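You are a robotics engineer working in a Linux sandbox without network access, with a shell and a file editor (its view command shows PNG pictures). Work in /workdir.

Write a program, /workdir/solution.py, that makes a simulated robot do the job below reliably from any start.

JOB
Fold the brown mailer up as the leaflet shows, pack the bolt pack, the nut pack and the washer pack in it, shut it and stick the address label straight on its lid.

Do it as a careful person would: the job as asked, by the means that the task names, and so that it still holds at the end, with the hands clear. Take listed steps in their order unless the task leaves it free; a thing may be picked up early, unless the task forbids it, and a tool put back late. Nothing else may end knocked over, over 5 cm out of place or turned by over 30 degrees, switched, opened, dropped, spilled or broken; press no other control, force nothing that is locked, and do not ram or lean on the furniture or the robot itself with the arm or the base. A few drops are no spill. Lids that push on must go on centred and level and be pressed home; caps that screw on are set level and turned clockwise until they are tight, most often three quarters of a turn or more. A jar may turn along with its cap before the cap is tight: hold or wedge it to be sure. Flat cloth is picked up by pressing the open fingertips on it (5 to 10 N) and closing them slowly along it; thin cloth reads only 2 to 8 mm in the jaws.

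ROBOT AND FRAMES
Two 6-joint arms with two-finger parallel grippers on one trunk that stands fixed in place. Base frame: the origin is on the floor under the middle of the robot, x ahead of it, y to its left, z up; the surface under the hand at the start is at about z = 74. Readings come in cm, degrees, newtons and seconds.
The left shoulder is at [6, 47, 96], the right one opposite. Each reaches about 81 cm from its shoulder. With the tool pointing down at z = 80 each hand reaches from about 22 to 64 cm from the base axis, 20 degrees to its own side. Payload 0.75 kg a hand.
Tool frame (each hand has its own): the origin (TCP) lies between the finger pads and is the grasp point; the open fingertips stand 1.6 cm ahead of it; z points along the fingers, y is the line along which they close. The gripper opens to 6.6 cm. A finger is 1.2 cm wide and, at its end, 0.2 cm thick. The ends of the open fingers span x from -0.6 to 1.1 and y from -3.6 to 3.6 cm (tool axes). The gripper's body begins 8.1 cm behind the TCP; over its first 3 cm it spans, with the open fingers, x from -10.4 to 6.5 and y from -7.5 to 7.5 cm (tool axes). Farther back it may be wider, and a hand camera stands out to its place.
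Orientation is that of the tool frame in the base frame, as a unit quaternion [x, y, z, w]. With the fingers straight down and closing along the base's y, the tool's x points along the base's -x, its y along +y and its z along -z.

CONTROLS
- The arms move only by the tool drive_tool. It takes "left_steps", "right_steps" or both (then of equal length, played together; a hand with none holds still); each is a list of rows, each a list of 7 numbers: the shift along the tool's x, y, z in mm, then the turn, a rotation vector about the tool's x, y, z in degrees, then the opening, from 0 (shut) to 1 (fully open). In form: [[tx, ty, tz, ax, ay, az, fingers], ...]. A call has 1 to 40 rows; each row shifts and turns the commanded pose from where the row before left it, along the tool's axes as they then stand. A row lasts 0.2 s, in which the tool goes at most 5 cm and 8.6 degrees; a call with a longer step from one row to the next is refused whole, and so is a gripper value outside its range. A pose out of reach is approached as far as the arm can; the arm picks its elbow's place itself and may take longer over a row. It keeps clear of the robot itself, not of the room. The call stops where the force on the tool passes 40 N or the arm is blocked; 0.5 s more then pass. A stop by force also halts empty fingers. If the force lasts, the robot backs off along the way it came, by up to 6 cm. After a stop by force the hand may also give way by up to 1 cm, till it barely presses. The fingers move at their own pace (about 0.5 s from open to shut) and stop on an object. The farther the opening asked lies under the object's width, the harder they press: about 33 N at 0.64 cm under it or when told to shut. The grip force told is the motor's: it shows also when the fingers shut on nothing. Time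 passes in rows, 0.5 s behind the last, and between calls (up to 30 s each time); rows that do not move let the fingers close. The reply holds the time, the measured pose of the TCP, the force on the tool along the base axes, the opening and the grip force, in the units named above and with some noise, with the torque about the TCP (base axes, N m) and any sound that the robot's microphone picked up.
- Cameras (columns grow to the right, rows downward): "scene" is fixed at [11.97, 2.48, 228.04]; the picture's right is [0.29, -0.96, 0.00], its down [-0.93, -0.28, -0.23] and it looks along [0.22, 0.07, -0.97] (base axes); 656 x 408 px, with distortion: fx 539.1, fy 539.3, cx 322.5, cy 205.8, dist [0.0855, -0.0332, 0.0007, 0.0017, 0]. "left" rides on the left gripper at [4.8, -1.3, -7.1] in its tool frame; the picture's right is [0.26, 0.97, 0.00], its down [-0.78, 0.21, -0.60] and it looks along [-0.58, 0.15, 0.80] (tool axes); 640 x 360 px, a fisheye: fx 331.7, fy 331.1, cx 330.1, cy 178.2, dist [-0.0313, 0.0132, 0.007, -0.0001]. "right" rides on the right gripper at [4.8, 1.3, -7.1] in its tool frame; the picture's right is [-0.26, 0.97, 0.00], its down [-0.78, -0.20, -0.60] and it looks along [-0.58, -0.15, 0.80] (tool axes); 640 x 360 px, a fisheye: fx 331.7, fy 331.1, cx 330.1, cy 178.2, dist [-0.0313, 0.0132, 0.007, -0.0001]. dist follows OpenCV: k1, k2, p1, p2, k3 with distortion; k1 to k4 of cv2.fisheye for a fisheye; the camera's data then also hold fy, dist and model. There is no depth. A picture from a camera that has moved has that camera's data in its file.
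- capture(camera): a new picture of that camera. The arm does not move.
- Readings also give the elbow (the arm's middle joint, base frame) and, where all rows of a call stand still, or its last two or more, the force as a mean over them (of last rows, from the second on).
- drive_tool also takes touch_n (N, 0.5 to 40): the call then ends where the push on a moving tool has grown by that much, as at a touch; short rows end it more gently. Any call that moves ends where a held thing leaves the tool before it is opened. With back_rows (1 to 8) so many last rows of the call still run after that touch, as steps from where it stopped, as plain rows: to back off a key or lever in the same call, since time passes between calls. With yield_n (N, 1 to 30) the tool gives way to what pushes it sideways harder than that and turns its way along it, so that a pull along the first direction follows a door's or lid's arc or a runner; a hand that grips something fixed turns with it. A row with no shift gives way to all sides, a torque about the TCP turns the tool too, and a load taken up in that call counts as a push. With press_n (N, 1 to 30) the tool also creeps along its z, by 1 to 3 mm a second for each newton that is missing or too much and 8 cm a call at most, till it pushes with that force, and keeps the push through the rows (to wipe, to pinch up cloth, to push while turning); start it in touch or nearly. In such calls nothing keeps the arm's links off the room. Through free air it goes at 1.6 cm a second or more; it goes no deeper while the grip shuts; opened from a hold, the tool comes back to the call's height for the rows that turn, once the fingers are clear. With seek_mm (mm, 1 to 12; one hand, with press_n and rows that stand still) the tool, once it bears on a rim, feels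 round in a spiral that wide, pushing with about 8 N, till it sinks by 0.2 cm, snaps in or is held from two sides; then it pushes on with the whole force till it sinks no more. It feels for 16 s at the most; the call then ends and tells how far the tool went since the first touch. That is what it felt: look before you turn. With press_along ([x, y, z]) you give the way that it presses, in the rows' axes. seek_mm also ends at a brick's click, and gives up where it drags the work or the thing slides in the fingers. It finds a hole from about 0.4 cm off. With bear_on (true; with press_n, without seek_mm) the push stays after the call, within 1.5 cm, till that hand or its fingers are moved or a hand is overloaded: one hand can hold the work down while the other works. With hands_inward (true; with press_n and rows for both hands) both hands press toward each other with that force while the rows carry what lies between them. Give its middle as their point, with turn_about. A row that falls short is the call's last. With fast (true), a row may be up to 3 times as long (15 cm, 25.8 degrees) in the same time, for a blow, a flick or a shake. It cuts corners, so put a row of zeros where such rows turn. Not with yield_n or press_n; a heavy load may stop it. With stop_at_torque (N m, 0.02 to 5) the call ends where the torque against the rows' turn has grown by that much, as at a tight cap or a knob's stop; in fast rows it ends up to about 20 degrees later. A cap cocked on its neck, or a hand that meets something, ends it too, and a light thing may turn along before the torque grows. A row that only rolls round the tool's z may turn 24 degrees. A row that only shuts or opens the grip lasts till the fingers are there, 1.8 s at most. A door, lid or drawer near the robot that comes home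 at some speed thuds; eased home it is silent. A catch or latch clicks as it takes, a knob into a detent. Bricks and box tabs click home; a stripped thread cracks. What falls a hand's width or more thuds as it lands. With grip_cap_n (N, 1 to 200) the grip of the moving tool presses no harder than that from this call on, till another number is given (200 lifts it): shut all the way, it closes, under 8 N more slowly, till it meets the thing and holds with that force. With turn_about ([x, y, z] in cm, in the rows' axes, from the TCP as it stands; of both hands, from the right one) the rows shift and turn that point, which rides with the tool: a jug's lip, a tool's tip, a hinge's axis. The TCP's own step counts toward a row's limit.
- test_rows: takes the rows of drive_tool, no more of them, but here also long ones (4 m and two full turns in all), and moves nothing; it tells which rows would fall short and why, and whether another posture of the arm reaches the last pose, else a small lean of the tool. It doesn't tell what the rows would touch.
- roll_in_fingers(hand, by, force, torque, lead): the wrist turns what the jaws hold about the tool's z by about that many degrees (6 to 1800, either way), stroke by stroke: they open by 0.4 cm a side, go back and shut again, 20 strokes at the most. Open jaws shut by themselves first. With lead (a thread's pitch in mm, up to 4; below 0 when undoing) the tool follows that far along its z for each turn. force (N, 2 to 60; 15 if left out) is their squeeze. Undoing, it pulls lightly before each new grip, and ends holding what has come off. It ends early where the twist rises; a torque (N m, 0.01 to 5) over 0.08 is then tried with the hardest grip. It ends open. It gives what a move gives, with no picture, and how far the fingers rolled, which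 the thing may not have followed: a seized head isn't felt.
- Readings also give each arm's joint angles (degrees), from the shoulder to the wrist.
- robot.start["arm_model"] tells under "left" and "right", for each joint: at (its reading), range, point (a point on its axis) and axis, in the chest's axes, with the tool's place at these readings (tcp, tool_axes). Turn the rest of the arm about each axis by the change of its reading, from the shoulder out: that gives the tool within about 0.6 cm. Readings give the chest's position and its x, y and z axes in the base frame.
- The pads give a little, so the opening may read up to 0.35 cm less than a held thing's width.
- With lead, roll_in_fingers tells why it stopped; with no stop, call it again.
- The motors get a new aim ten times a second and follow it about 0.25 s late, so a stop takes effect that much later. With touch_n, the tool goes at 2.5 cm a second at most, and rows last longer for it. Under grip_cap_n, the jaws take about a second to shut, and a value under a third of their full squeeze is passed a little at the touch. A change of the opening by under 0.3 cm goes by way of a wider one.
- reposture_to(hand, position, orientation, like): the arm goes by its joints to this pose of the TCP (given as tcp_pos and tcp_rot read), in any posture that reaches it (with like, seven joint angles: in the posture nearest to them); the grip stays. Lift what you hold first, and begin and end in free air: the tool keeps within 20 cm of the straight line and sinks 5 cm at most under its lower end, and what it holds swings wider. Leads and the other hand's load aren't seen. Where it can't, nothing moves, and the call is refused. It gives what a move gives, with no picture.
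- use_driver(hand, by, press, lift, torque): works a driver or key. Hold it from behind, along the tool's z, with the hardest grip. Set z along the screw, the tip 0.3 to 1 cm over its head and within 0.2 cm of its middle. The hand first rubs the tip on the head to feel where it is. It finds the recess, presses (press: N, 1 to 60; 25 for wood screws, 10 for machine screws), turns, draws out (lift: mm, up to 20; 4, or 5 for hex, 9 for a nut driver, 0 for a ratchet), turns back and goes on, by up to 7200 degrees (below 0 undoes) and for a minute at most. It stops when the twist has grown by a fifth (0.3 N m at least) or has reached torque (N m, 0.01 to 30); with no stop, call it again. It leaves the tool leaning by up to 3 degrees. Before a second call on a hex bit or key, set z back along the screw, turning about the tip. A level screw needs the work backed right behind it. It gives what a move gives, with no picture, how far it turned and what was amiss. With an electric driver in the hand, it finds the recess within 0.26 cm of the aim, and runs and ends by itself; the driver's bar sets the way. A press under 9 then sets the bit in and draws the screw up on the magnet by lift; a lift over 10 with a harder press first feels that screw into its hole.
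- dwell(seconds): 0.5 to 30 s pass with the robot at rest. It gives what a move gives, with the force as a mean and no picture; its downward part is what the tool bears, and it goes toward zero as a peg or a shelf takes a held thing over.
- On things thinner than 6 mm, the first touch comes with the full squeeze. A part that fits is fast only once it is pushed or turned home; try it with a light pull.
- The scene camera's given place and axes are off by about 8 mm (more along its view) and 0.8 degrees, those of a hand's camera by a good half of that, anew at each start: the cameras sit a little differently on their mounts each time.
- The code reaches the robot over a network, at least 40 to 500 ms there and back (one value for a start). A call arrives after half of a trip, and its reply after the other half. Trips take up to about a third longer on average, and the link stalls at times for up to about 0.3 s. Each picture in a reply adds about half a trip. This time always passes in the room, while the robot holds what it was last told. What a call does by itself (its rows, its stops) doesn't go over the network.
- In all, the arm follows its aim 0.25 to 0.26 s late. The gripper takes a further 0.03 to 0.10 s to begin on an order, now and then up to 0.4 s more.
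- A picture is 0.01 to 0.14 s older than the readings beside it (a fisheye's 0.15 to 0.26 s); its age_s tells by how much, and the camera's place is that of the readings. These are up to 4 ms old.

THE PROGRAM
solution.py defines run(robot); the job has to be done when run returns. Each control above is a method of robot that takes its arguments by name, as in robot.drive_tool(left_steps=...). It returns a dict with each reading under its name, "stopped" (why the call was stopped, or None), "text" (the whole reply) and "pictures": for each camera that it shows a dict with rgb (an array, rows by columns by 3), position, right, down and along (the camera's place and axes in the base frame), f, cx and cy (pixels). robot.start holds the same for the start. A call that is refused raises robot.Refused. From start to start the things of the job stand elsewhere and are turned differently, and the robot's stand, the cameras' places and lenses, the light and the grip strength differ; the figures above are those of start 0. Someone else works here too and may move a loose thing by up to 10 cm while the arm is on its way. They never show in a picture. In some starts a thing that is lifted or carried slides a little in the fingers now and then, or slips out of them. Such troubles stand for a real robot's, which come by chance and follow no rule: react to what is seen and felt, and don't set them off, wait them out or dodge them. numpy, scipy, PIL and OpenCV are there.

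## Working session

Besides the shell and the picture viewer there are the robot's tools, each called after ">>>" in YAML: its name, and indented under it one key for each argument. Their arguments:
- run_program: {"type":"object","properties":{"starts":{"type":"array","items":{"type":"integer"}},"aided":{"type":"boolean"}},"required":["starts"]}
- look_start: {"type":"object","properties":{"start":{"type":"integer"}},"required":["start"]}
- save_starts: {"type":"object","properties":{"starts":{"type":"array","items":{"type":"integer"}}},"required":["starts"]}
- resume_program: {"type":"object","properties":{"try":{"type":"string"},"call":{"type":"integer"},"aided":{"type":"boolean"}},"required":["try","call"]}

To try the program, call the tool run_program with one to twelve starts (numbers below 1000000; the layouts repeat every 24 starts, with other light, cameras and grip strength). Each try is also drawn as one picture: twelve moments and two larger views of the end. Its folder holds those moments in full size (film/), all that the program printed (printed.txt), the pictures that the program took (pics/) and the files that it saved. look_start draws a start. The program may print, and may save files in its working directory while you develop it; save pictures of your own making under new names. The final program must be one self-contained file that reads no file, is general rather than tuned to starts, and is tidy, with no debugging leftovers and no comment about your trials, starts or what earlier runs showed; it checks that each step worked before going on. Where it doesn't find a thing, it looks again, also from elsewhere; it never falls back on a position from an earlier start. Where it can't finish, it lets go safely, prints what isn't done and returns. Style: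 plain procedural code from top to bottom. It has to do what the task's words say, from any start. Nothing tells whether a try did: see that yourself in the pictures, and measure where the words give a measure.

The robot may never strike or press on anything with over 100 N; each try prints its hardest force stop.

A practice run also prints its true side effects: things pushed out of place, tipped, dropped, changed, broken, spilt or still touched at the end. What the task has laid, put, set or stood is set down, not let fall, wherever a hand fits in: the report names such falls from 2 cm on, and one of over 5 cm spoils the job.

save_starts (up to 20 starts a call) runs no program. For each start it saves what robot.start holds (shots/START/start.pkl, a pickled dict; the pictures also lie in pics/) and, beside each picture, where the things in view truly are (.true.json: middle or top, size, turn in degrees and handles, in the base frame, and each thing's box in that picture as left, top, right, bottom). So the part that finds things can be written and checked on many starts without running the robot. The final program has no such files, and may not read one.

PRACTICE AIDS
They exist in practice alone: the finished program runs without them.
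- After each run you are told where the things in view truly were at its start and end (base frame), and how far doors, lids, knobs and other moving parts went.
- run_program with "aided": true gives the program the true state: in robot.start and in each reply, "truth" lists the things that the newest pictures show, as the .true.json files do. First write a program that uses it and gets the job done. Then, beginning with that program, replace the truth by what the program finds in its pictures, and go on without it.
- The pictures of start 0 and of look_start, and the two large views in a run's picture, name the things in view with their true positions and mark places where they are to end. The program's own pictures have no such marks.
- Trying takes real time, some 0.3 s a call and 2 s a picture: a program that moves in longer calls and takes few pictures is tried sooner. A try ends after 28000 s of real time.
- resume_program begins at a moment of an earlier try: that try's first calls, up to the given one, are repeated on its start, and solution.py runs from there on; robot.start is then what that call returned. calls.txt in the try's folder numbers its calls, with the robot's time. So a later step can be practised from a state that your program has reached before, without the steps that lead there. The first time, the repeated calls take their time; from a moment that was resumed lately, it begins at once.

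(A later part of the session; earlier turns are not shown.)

>>> run_program:
  starts: [170,171,172,173,175,177,178,180,182,183,186,187]

```text
start 170: the program ran to its end; ended at 1062 s after 557 calls; force stops 0; side effects: none; picture: runs/097_start170/film.png
truly, at the start (base frame, cm): brown mailer middle [33.3, -13.9, 74.1], turned -73.0 degrees; bolt pack middle [40.3, 4.2, 75.0], turned 68.0 degrees; brown mailer inside top [33.6, -13.7, 74.3], turned -73.0 degrees; nut pack middle [30.7, 12.6, 74.9], turned -127.0 degrees; washer pack middle [56.5, 21.1, 74.9], turned 157.0 degrees; address label middle [46.8, -46.0, 81.5], turned -60.0 degrees; brown mailer left inner wall middle [28.4, 2.1, 74.1], turned to 0.0 degrees (shut 90.0, open 0.0); brown mailer left back ear middle [37.4, -1.7, 74.1], turned to 0.0 degrees (shut 90.0, open 0.0); brown mailer left wall top middle [29.2, -0.5, 74.1], turned to -0.0 degrees (shut 90.0, open 0.0); brown mailer left outer wall middle [30.0, -3.2, 74.1], turned to -0.0 degrees (shut 90.0, open 0.0); brown mailer left lid wing middle [45.1, -0.6, 74.1], turned to 0.0 degrees (shut 90.0, open 0.0); brown mailer left front ear middle [23.0, -6.0, 74.1], turned to -0.0 degrees (shut 90.0, open 0.0); brown mailer back wall middle [40.6, -11.6, 74.1], turned to -0.0 degrees (shut 90.0, open 0.0); brown mailer right outer wall middle [36.5, -24.5, 74.1], turned to -0.0 degrees (shut 90.0, open 0.0); brown mailer right wall top middle [37.3, -27.2, 74.1], turned to -0.0 degrees (shut 90.0, open 0.0); brown mailer right front ear middle [29.1, -26.1, 74.1], turned to -0.0 degrees (shut 90.0, open 0.0)
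truly, at the end (base frame, cm): brown mailer inside top [42.5, 2.0, 74.3], turned -88.0 degrees; address label middle [42.2, 2.2, 79.1], turned -88.0 degrees; label feeder middle [50.7, -43.8, 77.7], turned -60.0 degrees; brown mailer left wall top middle [41.8, 10.2, 79.2], turned to 86.3 degrees (shut 90.0, open 0.0); red refill tube middle [41.2, 51.5, 77.0], turned -73.0 degrees; yellow refill tube middle [34.5, 51.7, 77.0], turned -76.0 degrees; brown mailer left outer wall middle [41.8, 10.5, 76.7], turned to 89.4 degrees (shut 90.0, open 0.0); blue refill tube middle [48.4, 51.6, 77.0], turned -95.0 degrees; brown mailer left inner wall middle [41.8, 9.8, 76.8], turned to 92.8 degrees (shut 90.0, open 0.0); brown mailer left lid wing middle [41.8, 9.2, 77.1], turned to 95.6 degrees (shut 90.0, open 0.0); brown mailer right wall top middle [42.3, -6.3, 79.1], turned to 94.1 degrees (shut 90.0, open 0.0); brown mailer right outer wall middle [42.3, -6.7, 76.7], turned to 89.5 degrees (shut 90.0, open 0.0); blue refill tube middle [41.3, 58.1, 77.0], turned -58.0 degrees; red refill tube middle [34.5, 58.5, 77.0], turned -108.0 degrees; brown mailer right inner wall middle [42.3, -5.9, 76.7], turned to 85.1 degrees (shut 90.0, open 0.0); brown mailer right lid wing middle [42.3, -5.3, 77.1], turned to 97.0 degrees (shut 90.0, open 0.0)
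truly, parts that move: brown mailer left inner wall turns from 90 (shut) to 0 (open) degrees: 0 at the start, 0 to 109.6 on the way, 92.8 at the end; brown mailer left back ear turns from 90 (shut) to 0 (open) degrees: 0 at the start, -3.2 to 147.8 on the way, 89.4 at the end; brown mailer left wall top turns from 90 (shut) to 0 (open) degrees: -0 at the start, -0.1 to 98.7 on the way, 86.3 at the end; brown mailer left outer wall turns from 90 (shut) to 0 (open) degrees: -0 at the start, -0.3 to 89.9 on the way, 89.4 at the end; brown mailer left lid wing turns from 90 (shut) to 0 (open) degrees: 0 at the start, -14.8 to 166 on the way, 95.6 at the end; brown mailer left front ear turns from 90 (shut) to 0 (open) degrees: -0 at the start, -30.2 to 163.5 on the way, 89.4 at the end; brown mailer back wall turns from 90 (shut) to 0 (open) degrees: -0 at the start, -0 to 127.7 on the way, 91.4 at the end; brown mailer right outer wall turns from 90 (shut) to 0 (open) degrees: -0 at the start, -0 to 90.5 on the way, 89.5 at the end
The mailer is folded, packed, shut and labelled.

start 171: the program ran to its end; ended at 1060 s after 551 calls; force stops 0; side effects: none; picture: runs/097_start171/film.png
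truly, at the start (base frame, cm): brown mailer middle [29.3, 0.1, 74.1], turned -87.0 degrees; bolt pack middle [53.0, 31.9, 75.0], turned 34.0 degrees; brown mailer inside top [29.7, 0.1, 74.3], turned -87.0 degrees; nut pack middle [49.2, 16.6, 74.9], turned -153.0 degrees; washer pack middle [38.8, 14.2, 74.9], turned 138.0 degrees; address label middle [30.1, -35.2, 81.5], turned -116.0 degrees; brown mailer left inner wall middle [28.4, 16.7, 74.1], turned to 0.0 degrees (shut 90.0, open 0.0); brown mailer left back ear middle [36.3, 10.9, 74.1], turned to 0.0 degrees (shut 90.0, open 0.0); brown mailer left wall top middle [28.6, 14.0, 74.1], turned to -0.0 degrees (shut 90.0, open 0.0); brown mailer left outer wall middle [28.7, 11.1, 74.1], turned to -0.0 degrees (shut 90.0, open 0.0); brown mailer left lid wing middle [44.0, 10.0, 74.1], turned to 0.0 degrees (shut 90.0, open 0.0); brown mailer right outer wall middle [29.8, -11.0, 74.1], turned to -0.0 degrees (shut 90.0, open 0.0); brown mailer right wall top middle [30.0, -13.9, 74.1], turned to -0.0 degrees (shut 90.0, open 0.0); brown mailer right inner wall middle [30.1, -16.6, 74.1], turned to 0.0 degrees (shut 90.0, open 0.0); brown mailer right back ear middle [37.3, -10.0, 74.1], turned to 0.0 degrees (shut 90.0, open 0.0); brown mailer left front ear middle [21.2, 10.1, 74.1], turned to -0.0 degrees (shut 90.0, open 0.0)
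truly, at the end (base frame, cm): address label middle [41.5, 1.1, 79.1], turned -91.0 degrees; label feeder middle [34.1, -37.1, 77.7], turned -116.0 degrees; brown mailer left wall top middle [41.5, 9.3, 79.1], turned to 94.1 degrees (shut 90.0, open 0.0); brown mailer right wall top middle [41.5, -7.2, 79.1], turned to 94.3 degrees (shut 90.0, open 0.0); brown mailer left outer wall middle [41.5, 9.6, 76.7], turned to 89.4 degrees (shut 90.0, open 0.0); brown mailer left inner wall middle [41.5, 8.9, 76.7], turned to 85.1 degrees (shut 90.0, open 0.0); brown mailer left lid wing middle [41.6, 8.3, 77.1], turned to 95.6 degrees (shut 90.0, open 0.0); red refill tube middle [36.2, 56.5, 77.0], turned -73.0 degrees; brown mailer right outer wall middle [41.5, -7.6, 76.7], turned to 89.5 degrees (shut 90.0, open 0.0); blue refill tube middle [43.4, 56.6, 77.0], turned -95.0 degrees; brown mailer right inner wall middle [41.5, -6.9, 76.7], turned to 84.8 degrees (shut 90.0, open 0.0); brown mailer right lid wing middle [41.5, -6.2, 77.1], turned to 97.1 degrees (shut 90.0, open 0.0); yellow refill tube middle [29.5, 56.7, 77.0], turned -76.0 degrees; brown mailer lid middle [41.6, 1.0, 78.9], turned to 91.4 degrees (shut 90.0, open 0.0); blue refill tube middle [36.3, 63.1, 77.0], turned -58.0 degrees; brown mailer front wall middle [36.3, 1.1, 76.6], turned to 88.0 degrees (shut 90.0, open 0.0)
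truly, parts that move: brown mailer left inner wall turns from 90 (shut) to 0 (open) degrees: 0 at the start, 0 to 108.9 on the way, 85.1 at the end; brown mailer left back ear turns from 90 (shut) to 0 (open) degrees: 0 at the start, -1.3 to 142.1 on the way, 89.4 at the end; brown mailer left wall top turns from 90 (shut) to 0 (open) degrees: -0 at the start, -0.5 to 98.7 on the way, 94.1 at the end; brown mailer left outer wall turns from 90 (shut) to 0 (open) degrees: -0 at the start, -0.3 to 89.9 on the way, 89.4 at the end; brown mailer left lid wing turns from 90 (shut) to 0 (open) degrees: 0 at the start, -12.7 to 164.4 on the way, 95.6 at the end; brown mailer right outer wall turns from 90 (shut) to 0 (open) degrees: -0 at the start, -0.1 to 90.5 on the way, 89.5 at the end; brown mailer right wall top turns from 90 (shut) to 0 (open) degrees: -0 at the start, -10.6 to 98.8 on the way, 94.3 at the end; brown mailer right inner wall turns from 90 (shut) to 0 (open) degrees: 0 at the start, -8.8 to 109.4 on the way, 84.8 at the end
The mailer is folded, packed, shut and labelled.

start 172: the program ran to its end; ended at 1094 s after 626 calls; force stops 0; side effects: none; picture: runs/097_start172/film.png
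truly, at the start (base frame, cm): brown mailer middle [43.3, -5.8, 74.1], turned -162.0 degrees; bolt pack middle [51.0, 37.4, 75.0], turned -168.0 degrees; brown mailer inside top [43.4, -6.2, 74.3], turned -162.0 degrees; nut pack middle [36.6, 14.1, 74.9], turned -34.0 degrees; washer pack middle [54.1, 29.2, 74.9], turned 157.0 degrees; address label middle [53.2, -38.4, 81.5], turned -75.0 degrees; brown mailer right outer wall middle [32.7, -9.3, 74.1], turned to -0.0 degrees (shut 90.0, open 0.0); brown mailer right wall top middle [30.1, -10.2, 74.1], turned to -0.0 degrees (shut 90.0, open 0.0); brown mailer right front ear middle [31.0, -1.9, 74.1], turned to -0.0 degrees (shut 90.0, open 0.0); brown mailer right inner wall middle [27.4, -11.0, 74.1], turned to -0.0 degrees (shut 90.0, open 0.0); brown mailer right back ear middle [35.7, -16.2, 74.1], turned to 0.0 degrees (shut 90.0, open 0.0); brown mailer front wall middle [40.9, 1.4, 74.1], turned to 0.0 degrees (shut 90.0, open 0.0); brown mailer back wall middle [45.7, -13.1, 74.1], turned to -0.0 degrees (shut 90.0, open 0.0); brown mailer right lid wing middle [39.3, -23.2, 74.1], turned to 0.0 degrees (shut 90.0, open 0.0); brown mailer left front ear middle [50.9, 4.6, 74.1], turned to -0.0 degrees (shut 90.0, open 0.0); brown mailer lid middle [48.0, -20.2, 74.1], turned to -0.0 degrees (shut 90.0, open 0.0)
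truly, at the end (base frame, cm): brown mailer middle [42.3, 1.6, 74.1], turned -91.0 degrees; brown mailer inside top [42.7, 1.6, 74.3], turned -91.0 degrees; address label middle [42.7, 1.4, 79.1], turned -92.0 degrees; label feeder middle [57.5, -37.2, 77.7], turned -75.0 degrees; brown mailer left wall top middle [42.5, 9.9, 79.2], turned to 84.0 degrees (shut 90.0, open 0.0); brown mailer right wall top middle [42.1, -6.7, 79.1], turned to 94.3 degrees (shut 90.0, open 0.0); brown mailer left outer wall middle [42.5, 10.2, 76.7], turned to 89.4 degrees (shut 90.0, open 0.0); brown mailer left inner wall middle [42.4, 9.5, 76.8], turned to 95.1 degrees (shut 90.0, open 0.0); brown mailer left lid wing middle [42.5, 8.8, 77.1], turned to 98.6 degrees (shut 90.0, open 0.0); brown mailer right outer wall middle [42.1, -7.0, 76.7], turned to 89.4 degrees (shut 90.0, open 0.0); brown mailer right inner wall middle [42.1, -6.3, 76.7], turned to 84.9 degrees (shut 90.0, open 0.0); brown mailer right lid wing middle [42.2, -5.6, 77.1], turned to 97.9 degrees (shut 90.0, open 0.0); brown mailer lid middle [42.4, 1.6, 78.9], turned to 91.6 degrees (shut 90.0, open 0.0); yellow refill tube middle [44.5, 61.7, 77.0], turned -76.0 degrees; brown mailer front wall middle [37.0, 1.7, 76.6], turned to 87.7 degrees (shut 90.0, open 0.0); brown mailer tuck flap middle [37.4, 1.7, 76.5], turned to 87.8 degrees (shut 90.0, open 0.0)
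truly, parts that move: brown mailer right outer wall turns from 90 (shut) to 0 (open) degrees: -0 at the start, -0.2 to 90.5 on the way, 89.4 at the end; brown mailer right wall top turns from 90 (shut) to 0 (open) degrees: -0 at the start, -0.5 to 98.7 on the way, 94.3 at the end; brown mailer right front ear turns from 90 (shut) to 0 (open) degrees: -0 at the start, -28.5 to 161.1 on the way, 89.4 at the end; brown mailer right inner wall turns from 90 (shut) to 0 (open) degrees: -0 at the start, -0.1 to 109.7 on the way, 84.9 at the end; brown mailer right back ear turns from 90 (shut) to 0 (open) degrees: 0 at the start, 0 to 151.7 on the way, 89.4 at the end; brown mailer front wall turns from 90 (shut) to 0 (open) degrees: 0 at the start, -0.1 to 148.9 on the way, 87.7 at the end; brown mailer back wall turns from 90 (shut) to 0 (open) degrees: -0 at the start, -0 to 130.9 on the way, 91 at the end; brown mailer right lid wing turns from 90 (shut) to 0 (open) degrees: 0 at the start, -1.7 to 169.3 on the way, 97.9 at the end
pack the bolt pack: the bolt pack is not in the fingers
The mailer is folded, packed, shut and labelled.

start 173: the program ran to its end; ended at 1208 s after 576 calls; force stops 1, the hardest at 40 N; side effects: none; picture: runs/097_start173/film.png
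truly, at the start (base frame, cm): brown mailer middle [44.5, -6.4, 74.1], turned 84.0 degrees; bolt pack middle [34.4, 15.1, 75.0], turned -94.0 degrees; brown mailer inside top [44.1, -6.3, 74.3], turned 84.0 degrees; nut pack middle [53.5, 22.5, 74.9], turned -57.0 degrees; washer pack middle [41.8, 34.0, 74.9], turned 128.0 degrees; address label middle [40.7, -33.3, 81.5], turned -108.0 degrees; brown mailer left lid wing middle [28.3, -14.0, 74.1], turned to 0.0 degrees (shut 90.0, open 0.0); brown mailer left back ear middle [35.9, -16.0, 74.1], turned to 0.0 degrees (shut 90.0, open 0.0); brown mailer back wall middle [36.8, -5.6, 74.1], turned to -0.0 degrees (shut 90.0, open 0.0); brown mailer lid middle [29.4, -4.8, 74.1], turned to -0.0 degrees (shut 90.0, open 0.0); brown mailer left outer wall middle [43.3, -17.4, 74.1], turned to -0.0 degrees (shut 90.0, open 0.0); brown mailer tuck flap middle [22.3, -4.1, 74.1], turned to -0.0 degrees (shut 90.0, open 0.0); brown mailer left wall top middle [43.0, -20.2, 74.1], turned to -0.0 degrees (shut 90.0, open 0.0); brown mailer right lid wing middle [30.2, 4.4, 74.1], turned to 0.0 degrees (shut 90.0, open 0.0); brown mailer left inner wall middle [42.8, -23.0, 74.1], turned to 0.0 degrees (shut 90.0, open 0.0); brown mailer right back ear middle [38.0, 4.8, 74.1], turned to 0.0 degrees (shut 90.0, open 0.0)
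truly, at the end (base frame, cm): brown mailer inside top [43.7, 0.9, 74.3], turned -90.0 degrees; address label middle [43.9, 0.6, 79.1], turned -91.0 degrees; label feeder middle [44.9, -34.7, 77.7], turned -108.0 degrees; brown mailer left wall top middle [43.3, 9.2, 79.1], turned to 94.8 degrees (shut 90.0, open 0.0); brown mailer right wall top middle [43.2, -7.4, 79.1], turned to 94.7 degrees (shut 90.0, open 0.0); brown mailer left outer wall middle [43.3, 9.5, 76.7], turned to 89.5 degrees (shut 90.0, open 0.0); yellow refill tube middle [39.5, 56.7, 77.0], turned -76.0 degrees; brown mailer left inner wall middle [43.3, 8.8, 76.7], turned to 84.3 degrees (shut 90.0, open 0.0); brown mailer left lid wing middle [43.5, 8.1, 77.1], turned to 96.9 degrees (shut 90.0, open 0.0); brown mailer right outer wall middle [43.2, -7.7, 76.7], turned to 89.5 degrees (shut 90.0, open 0.0); red refill tube middle [46.2, 56.6, 77.0], turned -73.0 degrees; brown mailer right inner wall middle [43.2, -7.0, 76.7], turned to 84.5 degrees (shut 90.0, open 0.0); brown mailer right lid wing middle [43.4, -6.3, 77.1], turned to 96.4 degrees (shut 90.0, open 0.0); blue refill tube middle [53.3, 56.6, 77.0], turned -95.0 degrees; brown mailer lid middle [43.5, 0.9, 78.9], turned to 93.0 degrees (shut 90.0, open 0.0); red refill tube middle [39.5, 63.5, 77.0], turned -108.0 degrees
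truly, parts that move: brown mailer left lid wing turns from 90 (shut) to 0 (open) degrees: 0 at the start, -14.8 to 167.3 on the way, 96.9 at the end; brown mailer left back ear turns from 90 (shut) to 0 (open) degrees: 0 at the start, -1.1 to 149.1 on the way, 89.4 at the end; brown mailer back wall turns from 90 (shut) to 0 (open) degrees: -0 at the start, -0.1 to 130 on the way, 89.6 at the end; brown mailer lid turns from 90 (shut) to 0 (open) degrees: -0 at the start, -1 to 93 on the way, 93 at the end; brown mailer left outer wall turns from 90 (shut) to 0 (open) degrees: -0 at the start, -0.7 to 90.2 on the way, 89.5 at the end; brown mailer tuck flap turns from 90 (shut) to 0 (open) degrees: -0 at the start, -0 to 119.2 on the way, 86.2 at the end; brown mailer left wall top turns from 90 (shut) to 0 (open) degrees: -0 at the start, -1.4 to 98.7 on the way, 94.8 at the end; brown mailer right lid wing turns from 90 (shut) to 0 (open) degrees: 0 at the start, -2.1 to 166.9 on the way, 96.4 at the end
slide the blank to its place: stopped in row 23 (left hand): the force on the tool passed its limit at 40 N (the readings are from after the stop); the commanded pose is now the measured one
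The mailer is folded, packed, shut and labelled.

start 175: the program ran to its end; ended at 1061 s after 619 calls; force stops 0; side effects: none; picture: runs/097_start175/film.png
truly, at the start (base frame, cm): brown mailer middle [35.1, -9.9, 74.1], turned -71.0 degrees; bolt pack middle [34.4, 16.7, 75.0], turned 96.0 degrees; brown mailer inside top [35.5, -9.8, 74.3], turned -71.0 degrees; nut pack middle [64.6, 20.0, 74.9], turned 132.0 degrees; washer pack middle [35.1, 33.9, 74.9], turned 135.0 degrees; address label middle [51.6, -41.5, 81.5], turned -63.0 degrees; brown mailer right outer wall middle [38.8, -20.4, 74.1], turned to -0.0 degrees (shut 90.0, open 0.0); brown mailer right wall top middle [39.7, -23.0, 74.1], turned to -0.0 degrees (shut 90.0, open 0.0); brown mailer right front ear middle [31.5, -22.3, 74.1], turned to -0.0 degrees (shut 90.0, open 0.0); brown mailer right inner wall middle [40.6, -25.6, 74.1], turned to 0.0 degrees (shut 90.0, open 0.0); brown mailer right back ear middle [45.7, -17.3, 74.1], turned to 0.0 degrees (shut 90.0, open 0.0); brown mailer front wall middle [27.9, -12.4, 74.1], turned to 0.0 degrees (shut 90.0, open 0.0); brown mailer back wall middle [42.3, -7.3, 74.1], turned to -0.0 degrees (shut 90.0, open 0.0); brown mailer right lid wing middle [52.5, -13.5, 74.1], turned to 0.0 degrees (shut 90.0, open 0.0); brown mailer left inner wall middle [29.5, 5.8, 74.1], turned to 0.0 degrees (shut 90.0, open 0.0); brown mailer left wall top middle [30.4, 3.2, 74.1], turned to -0.0 degrees (shut 90.0, open 0.0)
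truly, at the end (base frame, cm): brown mailer middle [39.9, 1.8, 74.1], turned -92.0 degrees; brown mailer inside top [40.3, 1.8, 74.3], turned -92.0 degrees; address label middle [40.1, 1.8, 79.4], turned -92.0 degrees; label feeder middle [55.6, -39.4, 77.7], turned -63.0 degrees; brown mailer left wall top middle [40.2, 10.0, 79.2], turned to 89.0 degrees (shut 90.0, open 0.0); brown mailer left outer wall middle [40.2, 10.4, 76.7], turned to 89.4 degrees (shut 90.0, open 0.0); brown mailer left lid wing middle [40.1, 9.0, 77.4], turned to 95.8 degrees (shut 90.0, open 0.0); brown mailer right wall top middle [39.6, -6.5, 79.1], turned to 93.8 degrees (shut 90.0, open 0.0); brown mailer left inner wall middle [40.2, 9.7, 76.7], turned to 90.2 degrees (shut 90.0, open 0.0); yellow refill tube middle [39.5, 56.7, 77.0], turned -76.0 degrees; brown mailer right outer wall middle [39.6, -6.8, 76.7], turned to 89.4 degrees (shut 90.0, open 0.0); brown mailer right lid wing middle [39.5, -5.4, 77.4], turned to 99.2 degrees (shut 90.0, open 0.0); brown mailer right inner wall middle [39.6, -6.1, 76.7], turned to 85.4 degrees (shut 90.0, open 0.0); red refill tube middle [46.2, 56.5, 77.0], turned -73.0 degrees; brown mailer lid middle [39.9, 1.8, 79.2], turned to 88.0 degrees (shut 90.0, open 0.0); blue refill tube middle [53.4, 56.6, 77.0], turned -95.0 degrees
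truly, parts that move: brown mailer right outer wall turns from 90 (shut) to 0 (open) degrees: -0 at the start, -0.2 to 90.5 on the way, 89.4 at the end; brown mailer right wall top turns from 90 (shut) to 0 (open) degrees: -0 at the start, -1.1 to 97.6 on the way, 93.8 at the end; brown mailer right front ear turns from 90 (shut) to 0 (open) degrees: -0 at the start, -28.6 to 166.2 on the way, 89.4 at the end; brown mailer right inner wall turns from 90 (shut) to 0 (open) degrees: 0 at the start, -0.2 to 109.5 on the way, 85.4 at the end; brown mailer right back ear turns from 90 (shut) to 0 (open) degrees: 0 at the start, 0 to 153.9 on the way, 89.4 at the end; brown mailer front wall turns from 90 (shut) to 0 (open) degrees: 0 at the start, 0 to 149 on the way, 88.5 at the end; brown mailer back wall turns from 90 (shut) to 0 (open) degrees: -0 at the start, -0 to 129.9 on the way, 91.5 at the end; brown mailer right lid wing turns from 90 (shut) to 0 (open) degrees: 0 at the start, -1.9 to 172 on the way, 99.2 at the end
The mailer is folded, packed, shut and labelled.

start 177: the program ran to its end; ended at 1260 s after 743 calls; force stops 0; side effects: none; picture: runs/097_start177/film.png
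truly, at the start (base frame, cm): brown mailer middle [35.3, -9.4, 74.1], turned -79.0 degrees; bolt pack middle [49.6, 15.0, 75.0], turned 52.0 degrees; brown mailer inside top [35.7, -9.3, 74.3], turned -79.0 degrees; nut pack middle [39.7, 17.0, 74.9], turned -108.0 degrees; washer pack middle [52.6, 25.7, 74.9], turned -7.0 degrees; address label middle [45.0, -28.2, 81.5], turned -118.0 degrees; brown mailer left inner wall middle [32.3, 7.0, 74.1], turned to 0.0 degrees (shut 90.0, open 0.0); brown mailer left wall top middle [32.8, 4.3, 74.1], turned to -0.0 degrees (shut 90.0, open 0.0); brown mailer left outer wall middle [33.3, 1.5, 74.1], turned to -0.0 degrees (shut 90.0, open 0.0); brown mailer left back ear middle [40.8, 2.3, 74.1], turned to 0.0 degrees (shut 90.0, open 0.0); brown mailer left front ear middle [26.0, -0.5, 74.1], turned to -0.0 degrees (shut 90.0, open 0.0); brown mailer left lid wing middle [48.6, 2.5, 74.1], turned to 0.0 degrees (shut 90.0, open 0.0); brown mailer front wall middle [27.8, -10.8, 74.1], turned to 0.0 degrees (shut 90.0, open 0.0); brown mailer back wall middle [42.9, -8.0, 74.1], turned to -0.0 degrees (shut 90.0, open 0.0); brown mailer right front ear middle [29.9, -21.1, 74.1], turned to -0.0 degrees (shut 90.0, open 0.0); brown mailer right outer wall middle [37.4, -20.3, 74.1], turned to -0.0 degrees (shut 90.0, open 0.0)
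truly, at the end (base frame, cm): brown mailer middle [41.2, 3.4, 74.1], turned -91.0 degrees; bolt pack middle [42.4, 6.4, 75.3], turned -1.0 degrees; brown mailer inside top [41.6, 3.4, 74.3], turned -91.0 degrees; nut pack middle [43.4, -0.1, 75.2], turned 171.0 degrees; washer pack middle [43.3, 6.1, 77.2], turned -1.0 degrees; address label middle [54.4, -18.6, 74.0], turned -122.0 degrees; label feeder middle [48.9, -30.3, 77.7], turned -118.0 degrees; brown mailer left wall top middle [41.4, 11.7, 79.1], turned to 92.4 degrees (shut 90.0, open 0.0); brown mailer left lid wing middle [41.1, 10.7, 78.2], turned to 95.9 degrees (shut 90.0, open 0.0); brown mailer left outer wall middle [41.4, 12.0, 76.7], turned to 89.4 degrees (shut 90.0, open 0.0); brown mailer left inner wall middle [41.4, 11.3, 76.7], turned to 86.7 degrees (shut 90.0, open 0.0); red refill tube middle [46.2, 56.6, 77.0], turned -73.0 degrees; brown mailer right wall top middle [41.1, -4.9, 79.1], turned to 93.1 degrees (shut 90.0, open 0.0); brown mailer lid middle [41.3, 3.4, 79.9], turned to 79.9 degrees (shut 90.0, open 0.0); brown mailer tuck flap middle [36.4, 3.5, 78.5], turned to 97.6 degrees (shut 90.0, open 0.0); brown mailer right lid wing middle [40.9, -3.8, 78.2], turned to 96.0 degrees (shut 90.0, open 0.0)
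truly, parts that move: brown mailer left inner wall turns from 90 (shut) to 0 (open) degrees: 0 at the start, 0 to 109.6 on the way, 86.7 at the end; brown mailer left wall top turns from 90 (shut) to 0 (open) degrees: -0 at the start, -0.1 to 98.6 on the way, 92.4 at the end; brown mailer left outer wall turns from 90 (shut) to 0 (open) degrees: -0 at the start, -1.3 to 90 on the way, 89.4 at the end; brown mailer left back ear turns from 90 (shut) to 0 (open) degrees: 0 at the start, -2.7 to 152.3 on the way, 89.4 at the end; brown mailer left front ear turns from 90 (shut) to 0 (open) degrees: -0 at the start, -26.8 to 163.4 on the way, 89.4 at the end; brown mailer left lid wing turns from 90 (shut) to 0 (open) degrees: 0 at the start, -12.5 to 167 on the way, 95.9 at the end; brown mailer front wall turns from 90 (shut) to 0 (open) degrees: 0 at the start, 0 to 148 on the way, 88.8 at the end; brown mailer back wall turns from 90 (shut) to 0 (open) degrees: -0 at the start, -0 to 131.5 on the way, 91.2 at the end
check after "shut the lid": the mailer was not found
take the label: the label was not found
Stopped ('slip'). Not done: stick the label on.

start 178: the program ran to its end; ended at 1233 s after 579 calls; force stops 0; side effects: none; picture: runs/097_start178/film.png
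truly, at the start (base frame, cm): brown mailer middle [39.0, -6.7, 74.1], turned 52.0 degrees; bolt pack middle [41.5, 19.7, 75.0], turned -114.0 degrees; brown mailer inside top [38.7, -6.4, 74.3], turned 52.0 degrees; nut pack middle [59.1, 39.4, 74.9], turned -1.0 degrees; washer pack middle [64.8, 21.5, 74.9], turned -46.0 degrees; address label middle [42.8, -38.5, 81.5], turned -59.0 degrees; brown mailer front wall middle [45.1, -11.4, 74.1], turned to 0.0 degrees (shut 90.0, open 0.0); brown mailer left front ear middle [38.6, -19.6, 74.1], turned to -0.0 degrees (shut 90.0, open 0.0); brown mailer left outer wall middle [32.2, -15.5, 74.1], turned to -0.0 degrees (shut 90.0, open 0.0); brown mailer left wall top middle [30.5, -17.7, 74.1], turned to 0.0 degrees (shut 90.0, open 0.0); brown mailer left inner wall middle [28.8, -19.9, 74.1], turned to 0.0 degrees (shut 90.0, open 0.0); brown mailer back wall middle [33.0, -2.0, 74.1], turned to -0.0 degrees (shut 90.0, open 0.0); brown mailer left back ear middle [26.7, -10.3, 74.1], turned to 0.0 degrees (shut 90.0, open 0.0); brown mailer right front ear middle [51.4, -3.0, 74.1], turned to -0.0 degrees (shut 90.0, open 0.0); brown mailer right outer wall middle [45.8, 2.1, 74.1], turned to -0.0 degrees (shut 90.0, open 0.0); brown mailer right wall top middle [47.6, 4.3, 74.1], turned to -0.0 degrees (shut 90.0, open 0.0)
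truly, at the end (base frame, cm): brown mailer inside top [42.6, 2.0, 74.3], turned -92.0 degrees; address label middle [42.3, 2.1, 79.1], turned -91.0 degrees; label feeder middle [46.6, -36.2, 77.7], turned -59.0 degrees; brown mailer left wall top middle [42.4, 10.3, 79.1], turned to 94.7 degrees (shut 90.0, open 0.0); brown mailer left outer wall middle [42.4, 10.6, 76.7], turned to 89.5 degrees (shut 90.0, open 0.0); brown mailer left lid wing middle [42.4, 9.3, 77.1], turned to 95.4 degrees (shut 90.0, open 0.0); brown mailer left inner wall middle [42.4, 9.9, 76.7], turned to 84.5 degrees (shut 90.0, open 0.0); brown mailer right wall top middle [41.9, -6.2, 79.1], turned to 93.6 degrees (shut 90.0, open 0.0); brown mailer right outer wall middle [41.9, -6.6, 76.7], turned to 89.4 degrees (shut 90.0, open 0.0); brown mailer right inner wall middle [41.9, -5.8, 76.7], turned to 85.6 degrees (shut 90.0, open 0.0); brown mailer right lid wing middle [42.0, -5.2, 77.1], turned to 96.5 degrees (shut 90.0, open 0.0); brown mailer lid middle [42.2, 2.0, 78.9], turned to 91.4 degrees (shut 90.0, open 0.0); yellow refill tube middle [39.5, 61.7, 77.0], turned -76.0 degrees; brown mailer front wall middle [37.0, 2.2, 76.6], turned to 88.8 degrees (shut 90.0, open 0.0); brown mailer tuck flap middle [37.3, 2.2, 76.5], turned to 88.1 degrees (shut 90.0, open 0.0); red refill tube middle [46.2, 61.5, 77.0], turned -73.0 degrees
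truly, parts that move: brown mailer front wall turns from 90 (shut) to 0 (open) degrees: 0 at the start, 0 to 147.9 on the way, 88.8 at the end; brown mailer left front ear turns from 90 (shut) to 0 (open) degrees: -0 at the start, -26.7 to 161.6 on the way, 89.4 at the end; brown mailer left outer wall turns from 90 (shut) to 0 (open) degrees: -0 at the start, -0.4 to 89.9 on the way, 89.5 at the end; brown mailer left wall top turns from 90 (shut) to 0 (open) degrees: 0 at the start, -0.1 to 98.4 on the way, 94.7 at the end; brown mailer left inner wall turns from 90 (shut) to 0 (open) degrees: 0 at the start, 0 to 109.9 on the way, 84.5 at the end; brown mailer back wall turns from 90 (shut) to 0 (open) degrees: -0 at the start, -0 to 130.7 on the way, 91.3 at the end; brown mailer left back ear turns from 90 (shut) to 0 (open) degrees: 0 at the start, -1.6 to 148.3 on the way, 89.4 at the end; brown mailer right front ear turns from 90 (shut) to 0 (open) degrees: -0 at the start, -26.7 to 162.3 on the way, 89.4 at the end
The mailer is folded, packed, shut and labelled.

start 180: the program ran to its end; ended at 1033 s after 624 calls; force stops 0; side effects: none; picture: runs/097_start180/film.png
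truly, at the start (base frame, cm): brown mailer middle [37.8, -6.3, 74.1], turned 61.0 degrees; bolt pack middle [39.8, 31.1, 75.0], turned 110.0 degrees; brown mailer inside top [37.5, -6.1, 74.3], turned 61.0 degrees; nut pack middle [28.9, 27.2, 74.9], turned -56.0 degrees; washer pack middle [51.8, 30.1, 74.9], turned -64.0 degrees; address label middle [41.6, -32.4, 81.5], turned -124.0 degrees; brown mailer right back ear middle [36.4, 6.5, 74.1], turned to 0.0 degrees (shut 90.0, open 0.0); brown mailer right lid wing middle [29.0, 9.2, 74.1], turned to 0.0 degrees (shut 90.0, open 0.0); brown mailer right inner wall middle [46.0, 8.3, 74.1], turned to -0.0 degrees (shut 90.0, open 0.0); brown mailer right wall top middle [44.6, 5.9, 74.1], turned to -0.0 degrees (shut 90.0, open 0.0); brown mailer right outer wall middle [43.2, 3.4, 74.1], turned to -0.0 degrees (shut 90.0, open 0.0); brown mailer back wall middle [31.1, -2.6, 74.1], turned to -0.0 degrees (shut 90.0, open 0.0); brown mailer left back ear middle [26.1, -11.7, 74.1], turned to 0.0 degrees (shut 90.0, open 0.0); brown mailer lid middle [24.6, 1.1, 74.1], turned to -0.0 degrees (shut 90.0, open 0.0); brown mailer left lid wing middle [20.0, -6.9, 74.1], turned to 0.0 degrees (shut 90.0, open 0.0); brown mailer left outer wall middle [32.4, -16.0, 74.1], turned to -0.0 degrees (shut 90.0, open 0.0)
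truly, at the end (base frame, cm): brown mailer inside top [43.1, 1.8, 74.3], turned -91.0 degrees; address label middle [43.1, 2.0, 79.1], turned -91.0 degrees; label feeder middle [45.3, -34.9, 77.7], turned -124.0 degrees; brown mailer left wall top middle [42.9, 10.1, 79.1], turned to 94.0 degrees (shut 90.0, open 0.0); brown mailer left front ear middle [39.9, 10.2, 76.6], turned to 89.4 degrees (shut 90.0, open 0.0); brown mailer left outer wall middle [42.9, 10.5, 76.7], turned to 89.4 degrees (shut 90.0, open 0.0); brown mailer left inner wall middle [42.9, 9.7, 76.7], turned to 85.2 degrees (shut 90.0, open 0.0); brown mailer left lid wing middle [43.0, 9.1, 77.1], turned to 95.4 degrees (shut 90.0, open 0.0); brown mailer right wall top middle [42.5, -6.4, 79.1], turned to 93.9 degrees (shut 90.0, open 0.0); brown mailer right outer wall middle [42.5, -6.8, 76.7], turned to 89.4 degrees (shut 90.0, open 0.0); brown mailer right inner wall middle [42.5, -6.0, 76.7], turned to 85.2 degrees (shut 90.0, open 0.0); brown mailer right lid wing middle [42.6, -5.4, 77.1], turned to 96.7 degrees (shut 90.0, open 0.0); brown mailer lid middle [42.8, 1.8, 78.9], turned to 92.6 degrees (shut 90.0, open 0.0); brown mailer front wall middle [37.5, 2.0, 76.6], turned to 88.2 degrees (shut 90.0, open 0.0); brown mailer tuck flap middle [37.8, 2.0, 76.5], turned to 86.7 degrees (shut 90.0, open 0.0); blue refill tube middle [48.3, 61.6, 77.0], turned -95.0 degrees
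truly, parts that move: brown mailer right back ear turns from 90 (shut) to 0 (open) degrees: 0 at the start, 0 to 152.2 on the way, 89.4 at the end; brown mailer right lid wing turns from 90 (shut) to 0 (open) degrees: 0 at the start, -0.8 to 166.9 on the way, 96.7 at the end; brown mailer right inner wall turns from 90 (shut) to 0 (open) degrees: -0 at the start, -7.3 to 109.4 on the way, 85.2 at the end; brown mailer right wall top turns from 90 (shut) to 0 (open) degrees: -0 at the start, -8.7 to 98.7 on the way, 93.9 at the end; brown mailer right outer wall turns from 90 (shut) to 0 (open) degrees: -0 at the start, -0.1 to 90.3 on the way, 89.4 at the end; brown mailer back wall turns from 90 (shut) to 0 (open) degrees: -0 at the start, -0.1 to 131.8 on the way, 90.1 at the end; brown mailer left back ear turns from 90 (shut) to 0 (open) degrees: 0 at the start, -1.6 to 149 on the way, 89.4 at the end; brown mailer lid turns from 90 (shut) to 0 (open) degrees: -0 at the start, -0 to 92.8 on the way, 92.6 at the end
lay the nut pack aside: the nut pack is not in the fingers
pack the bolt pack: the bolt pack is not in the fingers
The mailer is folded, packed, shut and labelled.

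start 182: the program ran to its end; ended at 959 s after 561 calls; force stops 0; side effects: none; picture: runs/097_start182/film.png
truly, at the start (base frame, cm): brown mailer middle [35.4, 0.9, 74.1], turned -169.0 degrees; bolt pack middle [42.3, 39.9, 75.0], turned -98.0 degrees; brown mailer inside top [35.4, 0.5, 74.3], turned -169.0 degrees; nut pack middle [31.5, 35.9, 74.9], turned 61.0 degrees; washer pack middle [50.1, 29.4, 74.9], turned 108.0 degrees; address label middle [49.8, -31.4, 81.5], turned -129.0 degrees; brown mailer right back ear middle [26.5, -8.4, 74.1], turned to 0.0 degrees (shut 90.0, open 0.0); brown mailer right outer wall middle [24.5, -1.1, 74.1], turned to -0.0 degrees (shut 90.0, open 0.0); brown mailer right wall top middle [21.7, -1.6, 74.1], turned to -0.0 degrees (shut 90.0, open 0.0); brown mailer back wall middle [36.8, -6.6, 74.1], turned to -0.0 degrees (shut 90.0, open 0.0); brown mailer right inner wall middle [19.0, -2.1, 74.1], turned to -0.0 degrees (shut 90.0, open 0.0); brown mailer right lid wing middle [29.1, -15.7, 74.1], turned to 0.0 degrees (shut 90.0, open 0.0); brown mailer right front ear middle [23.7, 6.4, 74.1], turned to -0.0 degrees (shut 90.0, open 0.0); brown mailer front wall middle [34.0, 8.4, 74.1], turned to 0.0 degrees (shut 90.0, open 0.0); brown mailer lid middle [38.1, -14.0, 74.1], turned to -0.0 degrees (shut 90.0, open 0.0); brown mailer left front ear middle [44.3, 10.2, 74.1], turned to -0.0 degrees (shut 90.0, open 0.0)
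truly, at the end (base frame, cm): brown mailer middle [42.6, 1.9, 74.1], turned -90.0 degrees; brown mailer inside top [43.0, 1.9, 74.3], turned -90.0 degrees; address label middle [42.9, 2.3, 79.1], turned -90.0 degrees; label feeder middle [53.2, -34.3, 77.7], turned -129.0 degrees; brown mailer left wall top middle [42.6, 10.2, 79.1], turned to 92.6 degrees (shut 90.0, open 0.0); brown mailer left front ear middle [39.5, 10.2, 76.6], turned to 89.4 degrees (shut 90.0, open 0.0); brown mailer left outer wall middle [42.6, 10.5, 76.7], turned to 89.4 degrees (shut 90.0, open 0.0); brown mailer left inner wall middle [42.6, 9.8, 76.7], turned to 86.6 degrees (shut 90.0, open 0.0); brown mailer right wall top middle [42.6, -6.3, 79.1], turned to 92.8 degrees (shut 90.0, open 0.0); brown mailer left lid wing middle [42.8, 9.1, 77.1], turned to 98.2 degrees (shut 90.0, open 0.0); brown mailer right outer wall middle [42.6, -6.7, 76.7], turned to 89.4 degrees (shut 90.0, open 0.0); brown mailer right front ear middle [39.5, -6.3, 76.6], turned to 89.4 degrees (shut 90.0, open 0.0); brown mailer right inner wall middle [42.6, -6.0, 76.7], turned to 86.4 degrees (shut 90.0, open 0.0); brown mailer right lid wing middle [42.7, -5.3, 77.1], turned to 96.7 degrees (shut 90.0, open 0.0); brown mailer lid middle [42.8, 1.9, 78.9], turned to 93.1 degrees (shut 90.0, open 0.0); red refill tube middle [41.2, 61.5, 77.0], turned -73.0 degrees
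truly, parts that move: brown mailer right back ear turns from 90 (shut) to 0 (open) degrees: 0 at the start, 0 to 150.9 on the way, 89.4 at the end; brown mailer right outer wall turns from 90 (shut) to 0 (open) degrees: -0 at the start, -0.2 to 90.5 on the way, 89.4 at the end; brown mailer right wall top turns from 90 (shut) to 0 (open) degrees: -0 at the start, -0.1 to 98.5 on the way, 92.8 at the end; brown mailer back wall turns from 90 (shut) to 0 (open) degrees: -0 at the start, -0.1 to 127.4 on the way, 89.6 at the end; brown mailer right inner wall turns from 90 (shut) to 0 (open) degrees: -0 at the start, -0.3 to 109.8 on the way, 86.4 at the end; brown mailer right lid wing turns from 90 (shut) to 0 (open) degrees: 0 at the start, -1.8 to 167.4 on the way, 96.7 at the end; brown mailer right front ear turns from 90 (shut) to 0 (open) degrees: -0 at the start, -25.7 to 159.9 on the way, 89.4 at the end; brown mailer front wall turns from 90 (shut) to 0 (open) degrees: 0 at the start, 0 to 147.6 on the way, 86.5 at the end
The mailer is folded, packed, shut and labelled.

start 183: the program ran to its end; ended at 1034 s after 547 calls; force stops 0; side effects: none; picture: runs/097_start183/film.png
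truly, at the start (base frame, cm): brown mailer middle [33.2, -2.7, 74.1], turned -84.0 degrees; bolt pack middle [44.8, 24.9, 75.0], turned 165.0 degrees; brown mailer inside top [33.6, -2.7, 74.3], turned -84.0 degrees; nut pack middle [55.8, 27.6, 74.9], turned -153.0 degrees; washer pack middle [43.9, 37.9, 74.9], turned -85.0 degrees; address label middle [47.8, -42.1, 81.5], turned -90.0 degrees; brown mailer right outer wall middle [34.3, -13.8, 74.1], turned to -0.0 degrees (shut 90.0, open 0.0); brown mailer right wall top middle [34.6, -16.6, 74.1], turned to -0.0 degrees (shut 90.0, open 0.0); brown mailer right back ear middle [41.7, -12.4, 74.1], turned to 0.0 degrees (shut 90.0, open 0.0); brown mailer right front ear middle [26.8, -13.9, 74.1], turned to -0.0 degrees (shut 90.0, open 0.0); brown mailer back wall middle [40.9, -2.0, 74.1], turned to -0.0 degrees (shut 90.0, open 0.0); brown mailer front wall middle [25.6, -3.5, 74.1], turned to 0.0 degrees (shut 90.0, open 0.0); brown mailer right inner wall middle [34.8, -19.4, 74.1], turned to 0.0 degrees (shut 90.0, open 0.0); brown mailer right lid wing middle [49.3, -10.5, 74.1], turned to 0.0 degrees (shut 90.0, open 0.0); brown mailer lid middle [48.3, -1.3, 74.1], turned to -0.0 degrees (shut 90.0, open 0.0); brown mailer left outer wall middle [32.2, 8.3, 74.1], turned to -0.0 degrees (shut 90.0, open 0.0)
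truly, at the end (base frame, cm): brown mailer inside top [42.7, 0.9, 74.3], turned -88.0 degrees; address label middle [42.7, 0.9, 79.1], turned -89.0 degrees; label feeder middle [52.3, -42.1, 77.7], turned -90.0 degrees; brown mailer left wall top middle [42.0, 9.2, 79.2], turned to 82.9 degrees (shut 90.0, open 0.0); brown mailer right wall top middle [42.5, -7.4, 79.1], turned to 93.7 degrees (shut 90.0, open 0.0); brown mailer left outer wall middle [42.0, 9.5, 76.7], turned to 89.5 degrees (shut 90.0, open 0.0); brown mailer left inner wall middle [42.0, 8.8, 76.8], turned to 96.2 degrees (shut 90.0, open 0.0); brown mailer left lid wing middle [42.1, 8.1, 77.1], turned to 97.3 degrees (shut 90.0, open 0.0); yellow refill tube middle [39.5, 56.7, 77.0], turned -76.0 degrees; brown mailer right outer wall middle [42.5, -7.7, 76.7], turned to 89.4 degrees (shut 90.0, open 0.0); red refill tube middle [46.2, 56.5, 77.0], turned -73.0 degrees; brown mailer right inner wall middle [42.5, -7.0, 76.7], turned to 85.4 degrees (shut 90.0, open 0.0); brown mailer right lid wing middle [42.5, -6.4, 77.1], turned to 95.9 degrees (shut 90.0, open 0.0); blue refill tube middle [53.4, 56.6, 77.0], turned -95.0 degrees; brown mailer lid middle [42.3, 0.9, 78.9], turned to 91.4 degrees (shut 90.0, open 0.0); red refill tube middle [39.5, 63.5, 77.0], turned -108.0 degrees
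truly, parts that move: brown mailer right outer wall turns from 90 (shut) to 0 (open) degrees: -0 at the start, -0.2 to 90.5 on the way, 89.4 at the end; brown mailer right wall top turns from 90 (shut) to 0 (open) degrees: -0 at the start, -0.6 to 98.4 on the way, 93.7 at the end; brown mailer right back ear turns from 90 (shut) to 0 (open) degrees: 0 at the start, 0 to 153.4 on the way, 89.4 at the end; brown mailer right front ear turns from 90 (shut) to 0 (open) degrees: -0 at the start, -28 to 163.4 on the way, 89.5 at the end; brown mailer back wall turns from 90 (shut) to 0 (open) degrees: -0 at the start, -0 to 129.8 on the way, 91.2 at the end; brown mailer front wall turns from 90 (shut) to 0 (open) degrees: 0 at the start, 0 to 148.8 on the way, 88 at the end; brown mailer right inner wall turns from 90 (shut) to 0 (open) degrees: 0 at the start, -0.1 to 109.5 on the way, 85.4 at the end; brown mailer right lid wing turns from 90 (shut) to 0 (open) degrees: 0 at the start, -2.3 to 166.1 on the way, 95.9 at the end
The mailer is folded, packed, shut and labelled.

start 186: the program ran to its end; ended at 1017 s after 631 calls; force stops 0; side effects: none; picture: runs/097_start186/film.png
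truly, at the start (base frame, cm): brown mailer middle [33.3, -13.6, 74.1], turned -122.0 degrees; bolt pack middle [23.5, 9.5, 75.0], turned 71.0 degrees; brown mailer inside top [33.6, -13.8, 74.3], turned -122.0 degrees; nut pack middle [52.7, 29.7, 74.9], turned -137.0 degrees; washer pack middle [40.3, 19.2, 74.9], turned -30.0 degrees; address label middle [44.5, -39.1, 81.5], turned -95.0 degrees; brown mailer back wall middle [39.8, -17.7, 74.1], turned to -0.0 degrees (shut 90.0, open 0.0); brown mailer right back ear middle [34.0, -26.4, 74.1], turned to 0.0 degrees (shut 90.0, open 0.0); brown mailer left inner wall middle [42.2, 0.6, 74.1], turned to 0.0 degrees (shut 90.0, open 0.0); brown mailer right outer wall middle [27.3, -23.0, 74.1], turned to -0.0 degrees (shut 90.0, open 0.0); brown mailer lid middle [46.1, -21.6, 74.1], turned to -0.0 degrees (shut 90.0, open 0.0); brown mailer right lid wing middle [41.2, -29.5, 74.1], turned to 0.0 degrees (shut 90.0, open 0.0); brown mailer right wall top middle [25.8, -25.4, 74.1], turned to -0.0 degrees (shut 90.0, open 0.0); brown mailer left wall top middle [40.7, -1.8, 74.1], turned to -0.0 degrees (shut 90.0, open 0.0); brown mailer left front ear middle [32.5, -0.7, 74.1], turned to -0.0 degrees (shut 90.0, open 0.0); brown mailer right inner wall middle [24.4, -27.7, 74.1], turned to 0.0 degrees (shut 90.0, open 0.0)
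truly, at the end (base frame, cm): address label middle [43.4, 0.9, 79.1], turned -93.0 degrees; label feeder middle [49.0, -39.5, 77.7], turned -95.0 degrees; brown mailer left wall top middle [43.1, 9.1, 79.1], turned to 93.2 degrees (shut 90.0, open 0.0); brown mailer right wall top middle [42.5, -7.4, 79.1], turned to 93.0 degrees (shut 90.0, open 0.0); brown mailer left outer wall middle [43.1, 9.5, 76.7], turned to 89.4 degrees (shut 90.0, open 0.0); red refill tube middle [41.2, 56.5, 77.0], turned -73.0 degrees; yellow refill tube middle [34.5, 56.7, 77.0], turned -76.0 degrees; brown mailer left inner wall middle [43.1, 8.8, 76.7], turned to 86.0 degrees (shut 90.0, open 0.0); brown mailer left lid wing middle [43.1, 8.1, 77.1], turned to 96.8 degrees (shut 90.0, open 0.0); brown mailer right outer wall middle [42.5, -7.7, 76.7], turned to 89.4 degrees (shut 90.0, open 0.0); brown mailer right inner wall middle [42.5, -7.0, 76.7], turned to 86.2 degrees (shut 90.0, open 0.0); brown mailer right lid wing middle [42.6, -6.4, 77.1], turned to 96.0 degrees (shut 90.0, open 0.0); blue refill tube middle [48.6, 56.8, 77.0], turned -96.0 degrees; brown mailer lid middle [42.8, 0.9, 78.9], turned to 91.4 degrees (shut 90.0, open 0.0); blue refill tube middle [41.3, 63.1, 77.0], turned -58.0 degrees; red refill tube middle [34.5, 63.5, 77.0], turned -108.0 degrees
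truly, parts that move: brown mailer back wall turns from 90 (shut) to 0 (open) degrees: -0 at the start, -0.1 to 130.4 on the way, 91.2 at the end; brown mailer right back ear turns from 90 (shut) to 0 (open) degrees: 0 at the start, 0 to 149.6 on the way, 89.4 at the end; brown mailer left inner wall turns from 90 (shut) to 0 (open) degrees: 0 at the start, 0 to 109.6 on the way, 86 at the end; brown mailer right outer wall turns from 90 (shut) to 0 (open) degrees: -0 at the start, -0.5 to 90.5 on the way, 89.4 at the end; brown mailer lid turns from 90 (shut) to 0 (open) degrees: -0 at the start, -1.2 to 91.4 on the way, 91.4 at the end; brown mailer right lid wing turns from 90 (shut) to 0 (open) degrees: 0 at the start, -1.2 to 165.7 on the way, 96 at the end; brown mailer right wall top turns from 90 (shut) to 0 (open) degrees: -0 at the start, -0.1 to 98.4 on the way, 93 at the end; brown mailer left wall top turns from 90 (shut) to 0 (open) degrees: -0 at the start, -0.7 to 99.3 on the way, 93.2 at the end
pack the washer pack: the washer pack is not in the fingers
The mailer is folded, packed, shut and labelled.

start 187: the program ran to its end; ended at 1071 s after 581 calls; force stops 1, the hardest at 40 N; side effects: none; picture: runs/097_start187/film.png
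truly, at the start (base frame, cm): brown mailer middle [46.9, -7.7, 74.1], turned 54.0 degrees; bolt pack middle [53.9, 22.6, 75.0], turned -123.0 degrees; brown mailer inside top [46.5, -7.5, 74.3], turned 54.0 degrees; nut pack middle [44.0, 15.6, 74.9], turned -23.0 degrees; washer pack middle [39.9, 25.1, 74.9], turned 87.0 degrees; address label middle [38.5, -39.7, 81.5], turned -98.0 degrees; brown mailer left wall top middle [38.6, -19.0, 74.1], turned to -0.0 degrees (shut 90.0, open 0.0); brown mailer left inner wall middle [37.0, -21.2, 74.1], turned to 0.0 degrees (shut 90.0, open 0.0); brown mailer left outer wall middle [40.3, -16.7, 74.1], turned to -0.0 degrees (shut 90.0, open 0.0); brown mailer left back ear middle [34.6, -11.7, 74.1], turned to 0.0 degrees (shut 90.0, open 0.0); brown mailer left front ear middle [46.8, -20.6, 74.1], turned to -0.0 degrees (shut 90.0, open 0.0); brown mailer left lid wing middle [29.1, -6.2, 74.1], turned to 0.0 degrees (shut 90.0, open 0.0); brown mailer back wall middle [40.7, -3.2, 74.1], turned to -0.0 degrees (shut 90.0, open 0.0); brown mailer front wall middle [53.0, -12.2, 74.1], turned to 0.0 degrees (shut 90.0, open 0.0); brown mailer tuck flap middle [28.9, 5.4, 74.1], turned to -0.0 degrees (shut 90.0, open 0.0); brown mailer right lid wing middle [40.0, 8.7, 74.1], turned to 0.0 degrees (shut 90.0, open 0.0)
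truly, at the end (base frame, cm): brown mailer middle [43.3, 1.9, 74.1], turned -92.0 degrees; brown mailer inside top [43.7, 1.8, 74.3], turned -92.0 degrees; address label middle [43.4, 1.9, 79.1], turned -92.0 degrees; label feeder middle [42.9, -40.3, 77.7], turned -98.0 degrees; brown mailer left wall top middle [43.6, 10.1, 79.2], turned to 90.2 degrees (shut 90.0, open 0.0); yellow refill tube middle [39.5, 51.7, 77.0], turned -76.0 degrees; red refill tube middle [46.2, 51.5, 77.0], turned -73.0 degrees; brown mailer left front ear middle [40.5, 10.2, 76.6], turned to 89.4 degrees (shut 90.0, open 0.0); brown mailer left outer wall middle [43.6, 10.5, 76.7], turned to 89.4 degrees (shut 90.0, open 0.0); brown mailer right wall top middle [43.0, -6.4, 79.1], turned to 93.5 degrees (shut 90.0, open 0.0); brown mailer left inner wall middle [43.6, 9.7, 76.7], turned to 88.9 degrees (shut 90.0, open 0.0); brown mailer left lid wing middle [43.6, 9.1, 77.1], turned to 96.7 degrees (shut 90.0, open 0.0); blue refill tube middle [53.4, 51.6, 77.0], turned -95.0 degrees; brown mailer right outer wall middle [43.0, -6.7, 76.7], turned to 89.4 degrees (shut 90.0, open 0.0); brown mailer right inner wall middle [43.0, -6.0, 76.7], turned to 85.6 degrees (shut 90.0, open 0.0); brown mailer right lid wing middle [43.1, -5.4, 77.1], turned to 96.9 degrees (shut 90.0, open 0.0)
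truly, parts that move: brown mailer left wall top turns from 90 (shut) to 0 (open) degrees: -0 at the start, -0.1 to 99 on the way, 90.2 at the end; brown mailer left inner wall turns from 90 (shut) to 0 (open) degrees: 0 at the start, 0 to 99.5 on the way, 88.9 at the end; brown mailer left outer wall turns from 90 (shut) to 0 (open) degrees: -0 at the start, -0.3 to 90.5 on the way, 89.4 at the end; brown mailer left back ear turns from 90 (shut) to 0 (open) degrees: 0 at the start, -3.2 to 149.9 on the way, 89.4 at the end; brown mailer left front ear turns from 90 (shut) to 0 (open) degrees: -0 at the start, -27.8 to 153.7 on the way, 89.4 at the end; brown mailer left lid wing turns from 90 (shut) to 0 (open) degrees: 0 at the start, -14.4 to 168 on the way, 96.7 at the end; brown mailer back wall turns from 90 (shut) to 0 (open) degrees: -0 at the start, -0.1 to 130.4 on the way, 91.1 at the end; brown mailer front wall turns from 90 (shut) to 0 (open) degrees: 0 at the start, 0 to 148.6 on the way, 86.7 at the end
slide the blank to its place: stopped in row 24 (left hand): the force on the tool passed its limit at 40 N (the readings are from after the stop); the commanded pose is now the measured one
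The mailer is folded, packed, shut and labelled.
```

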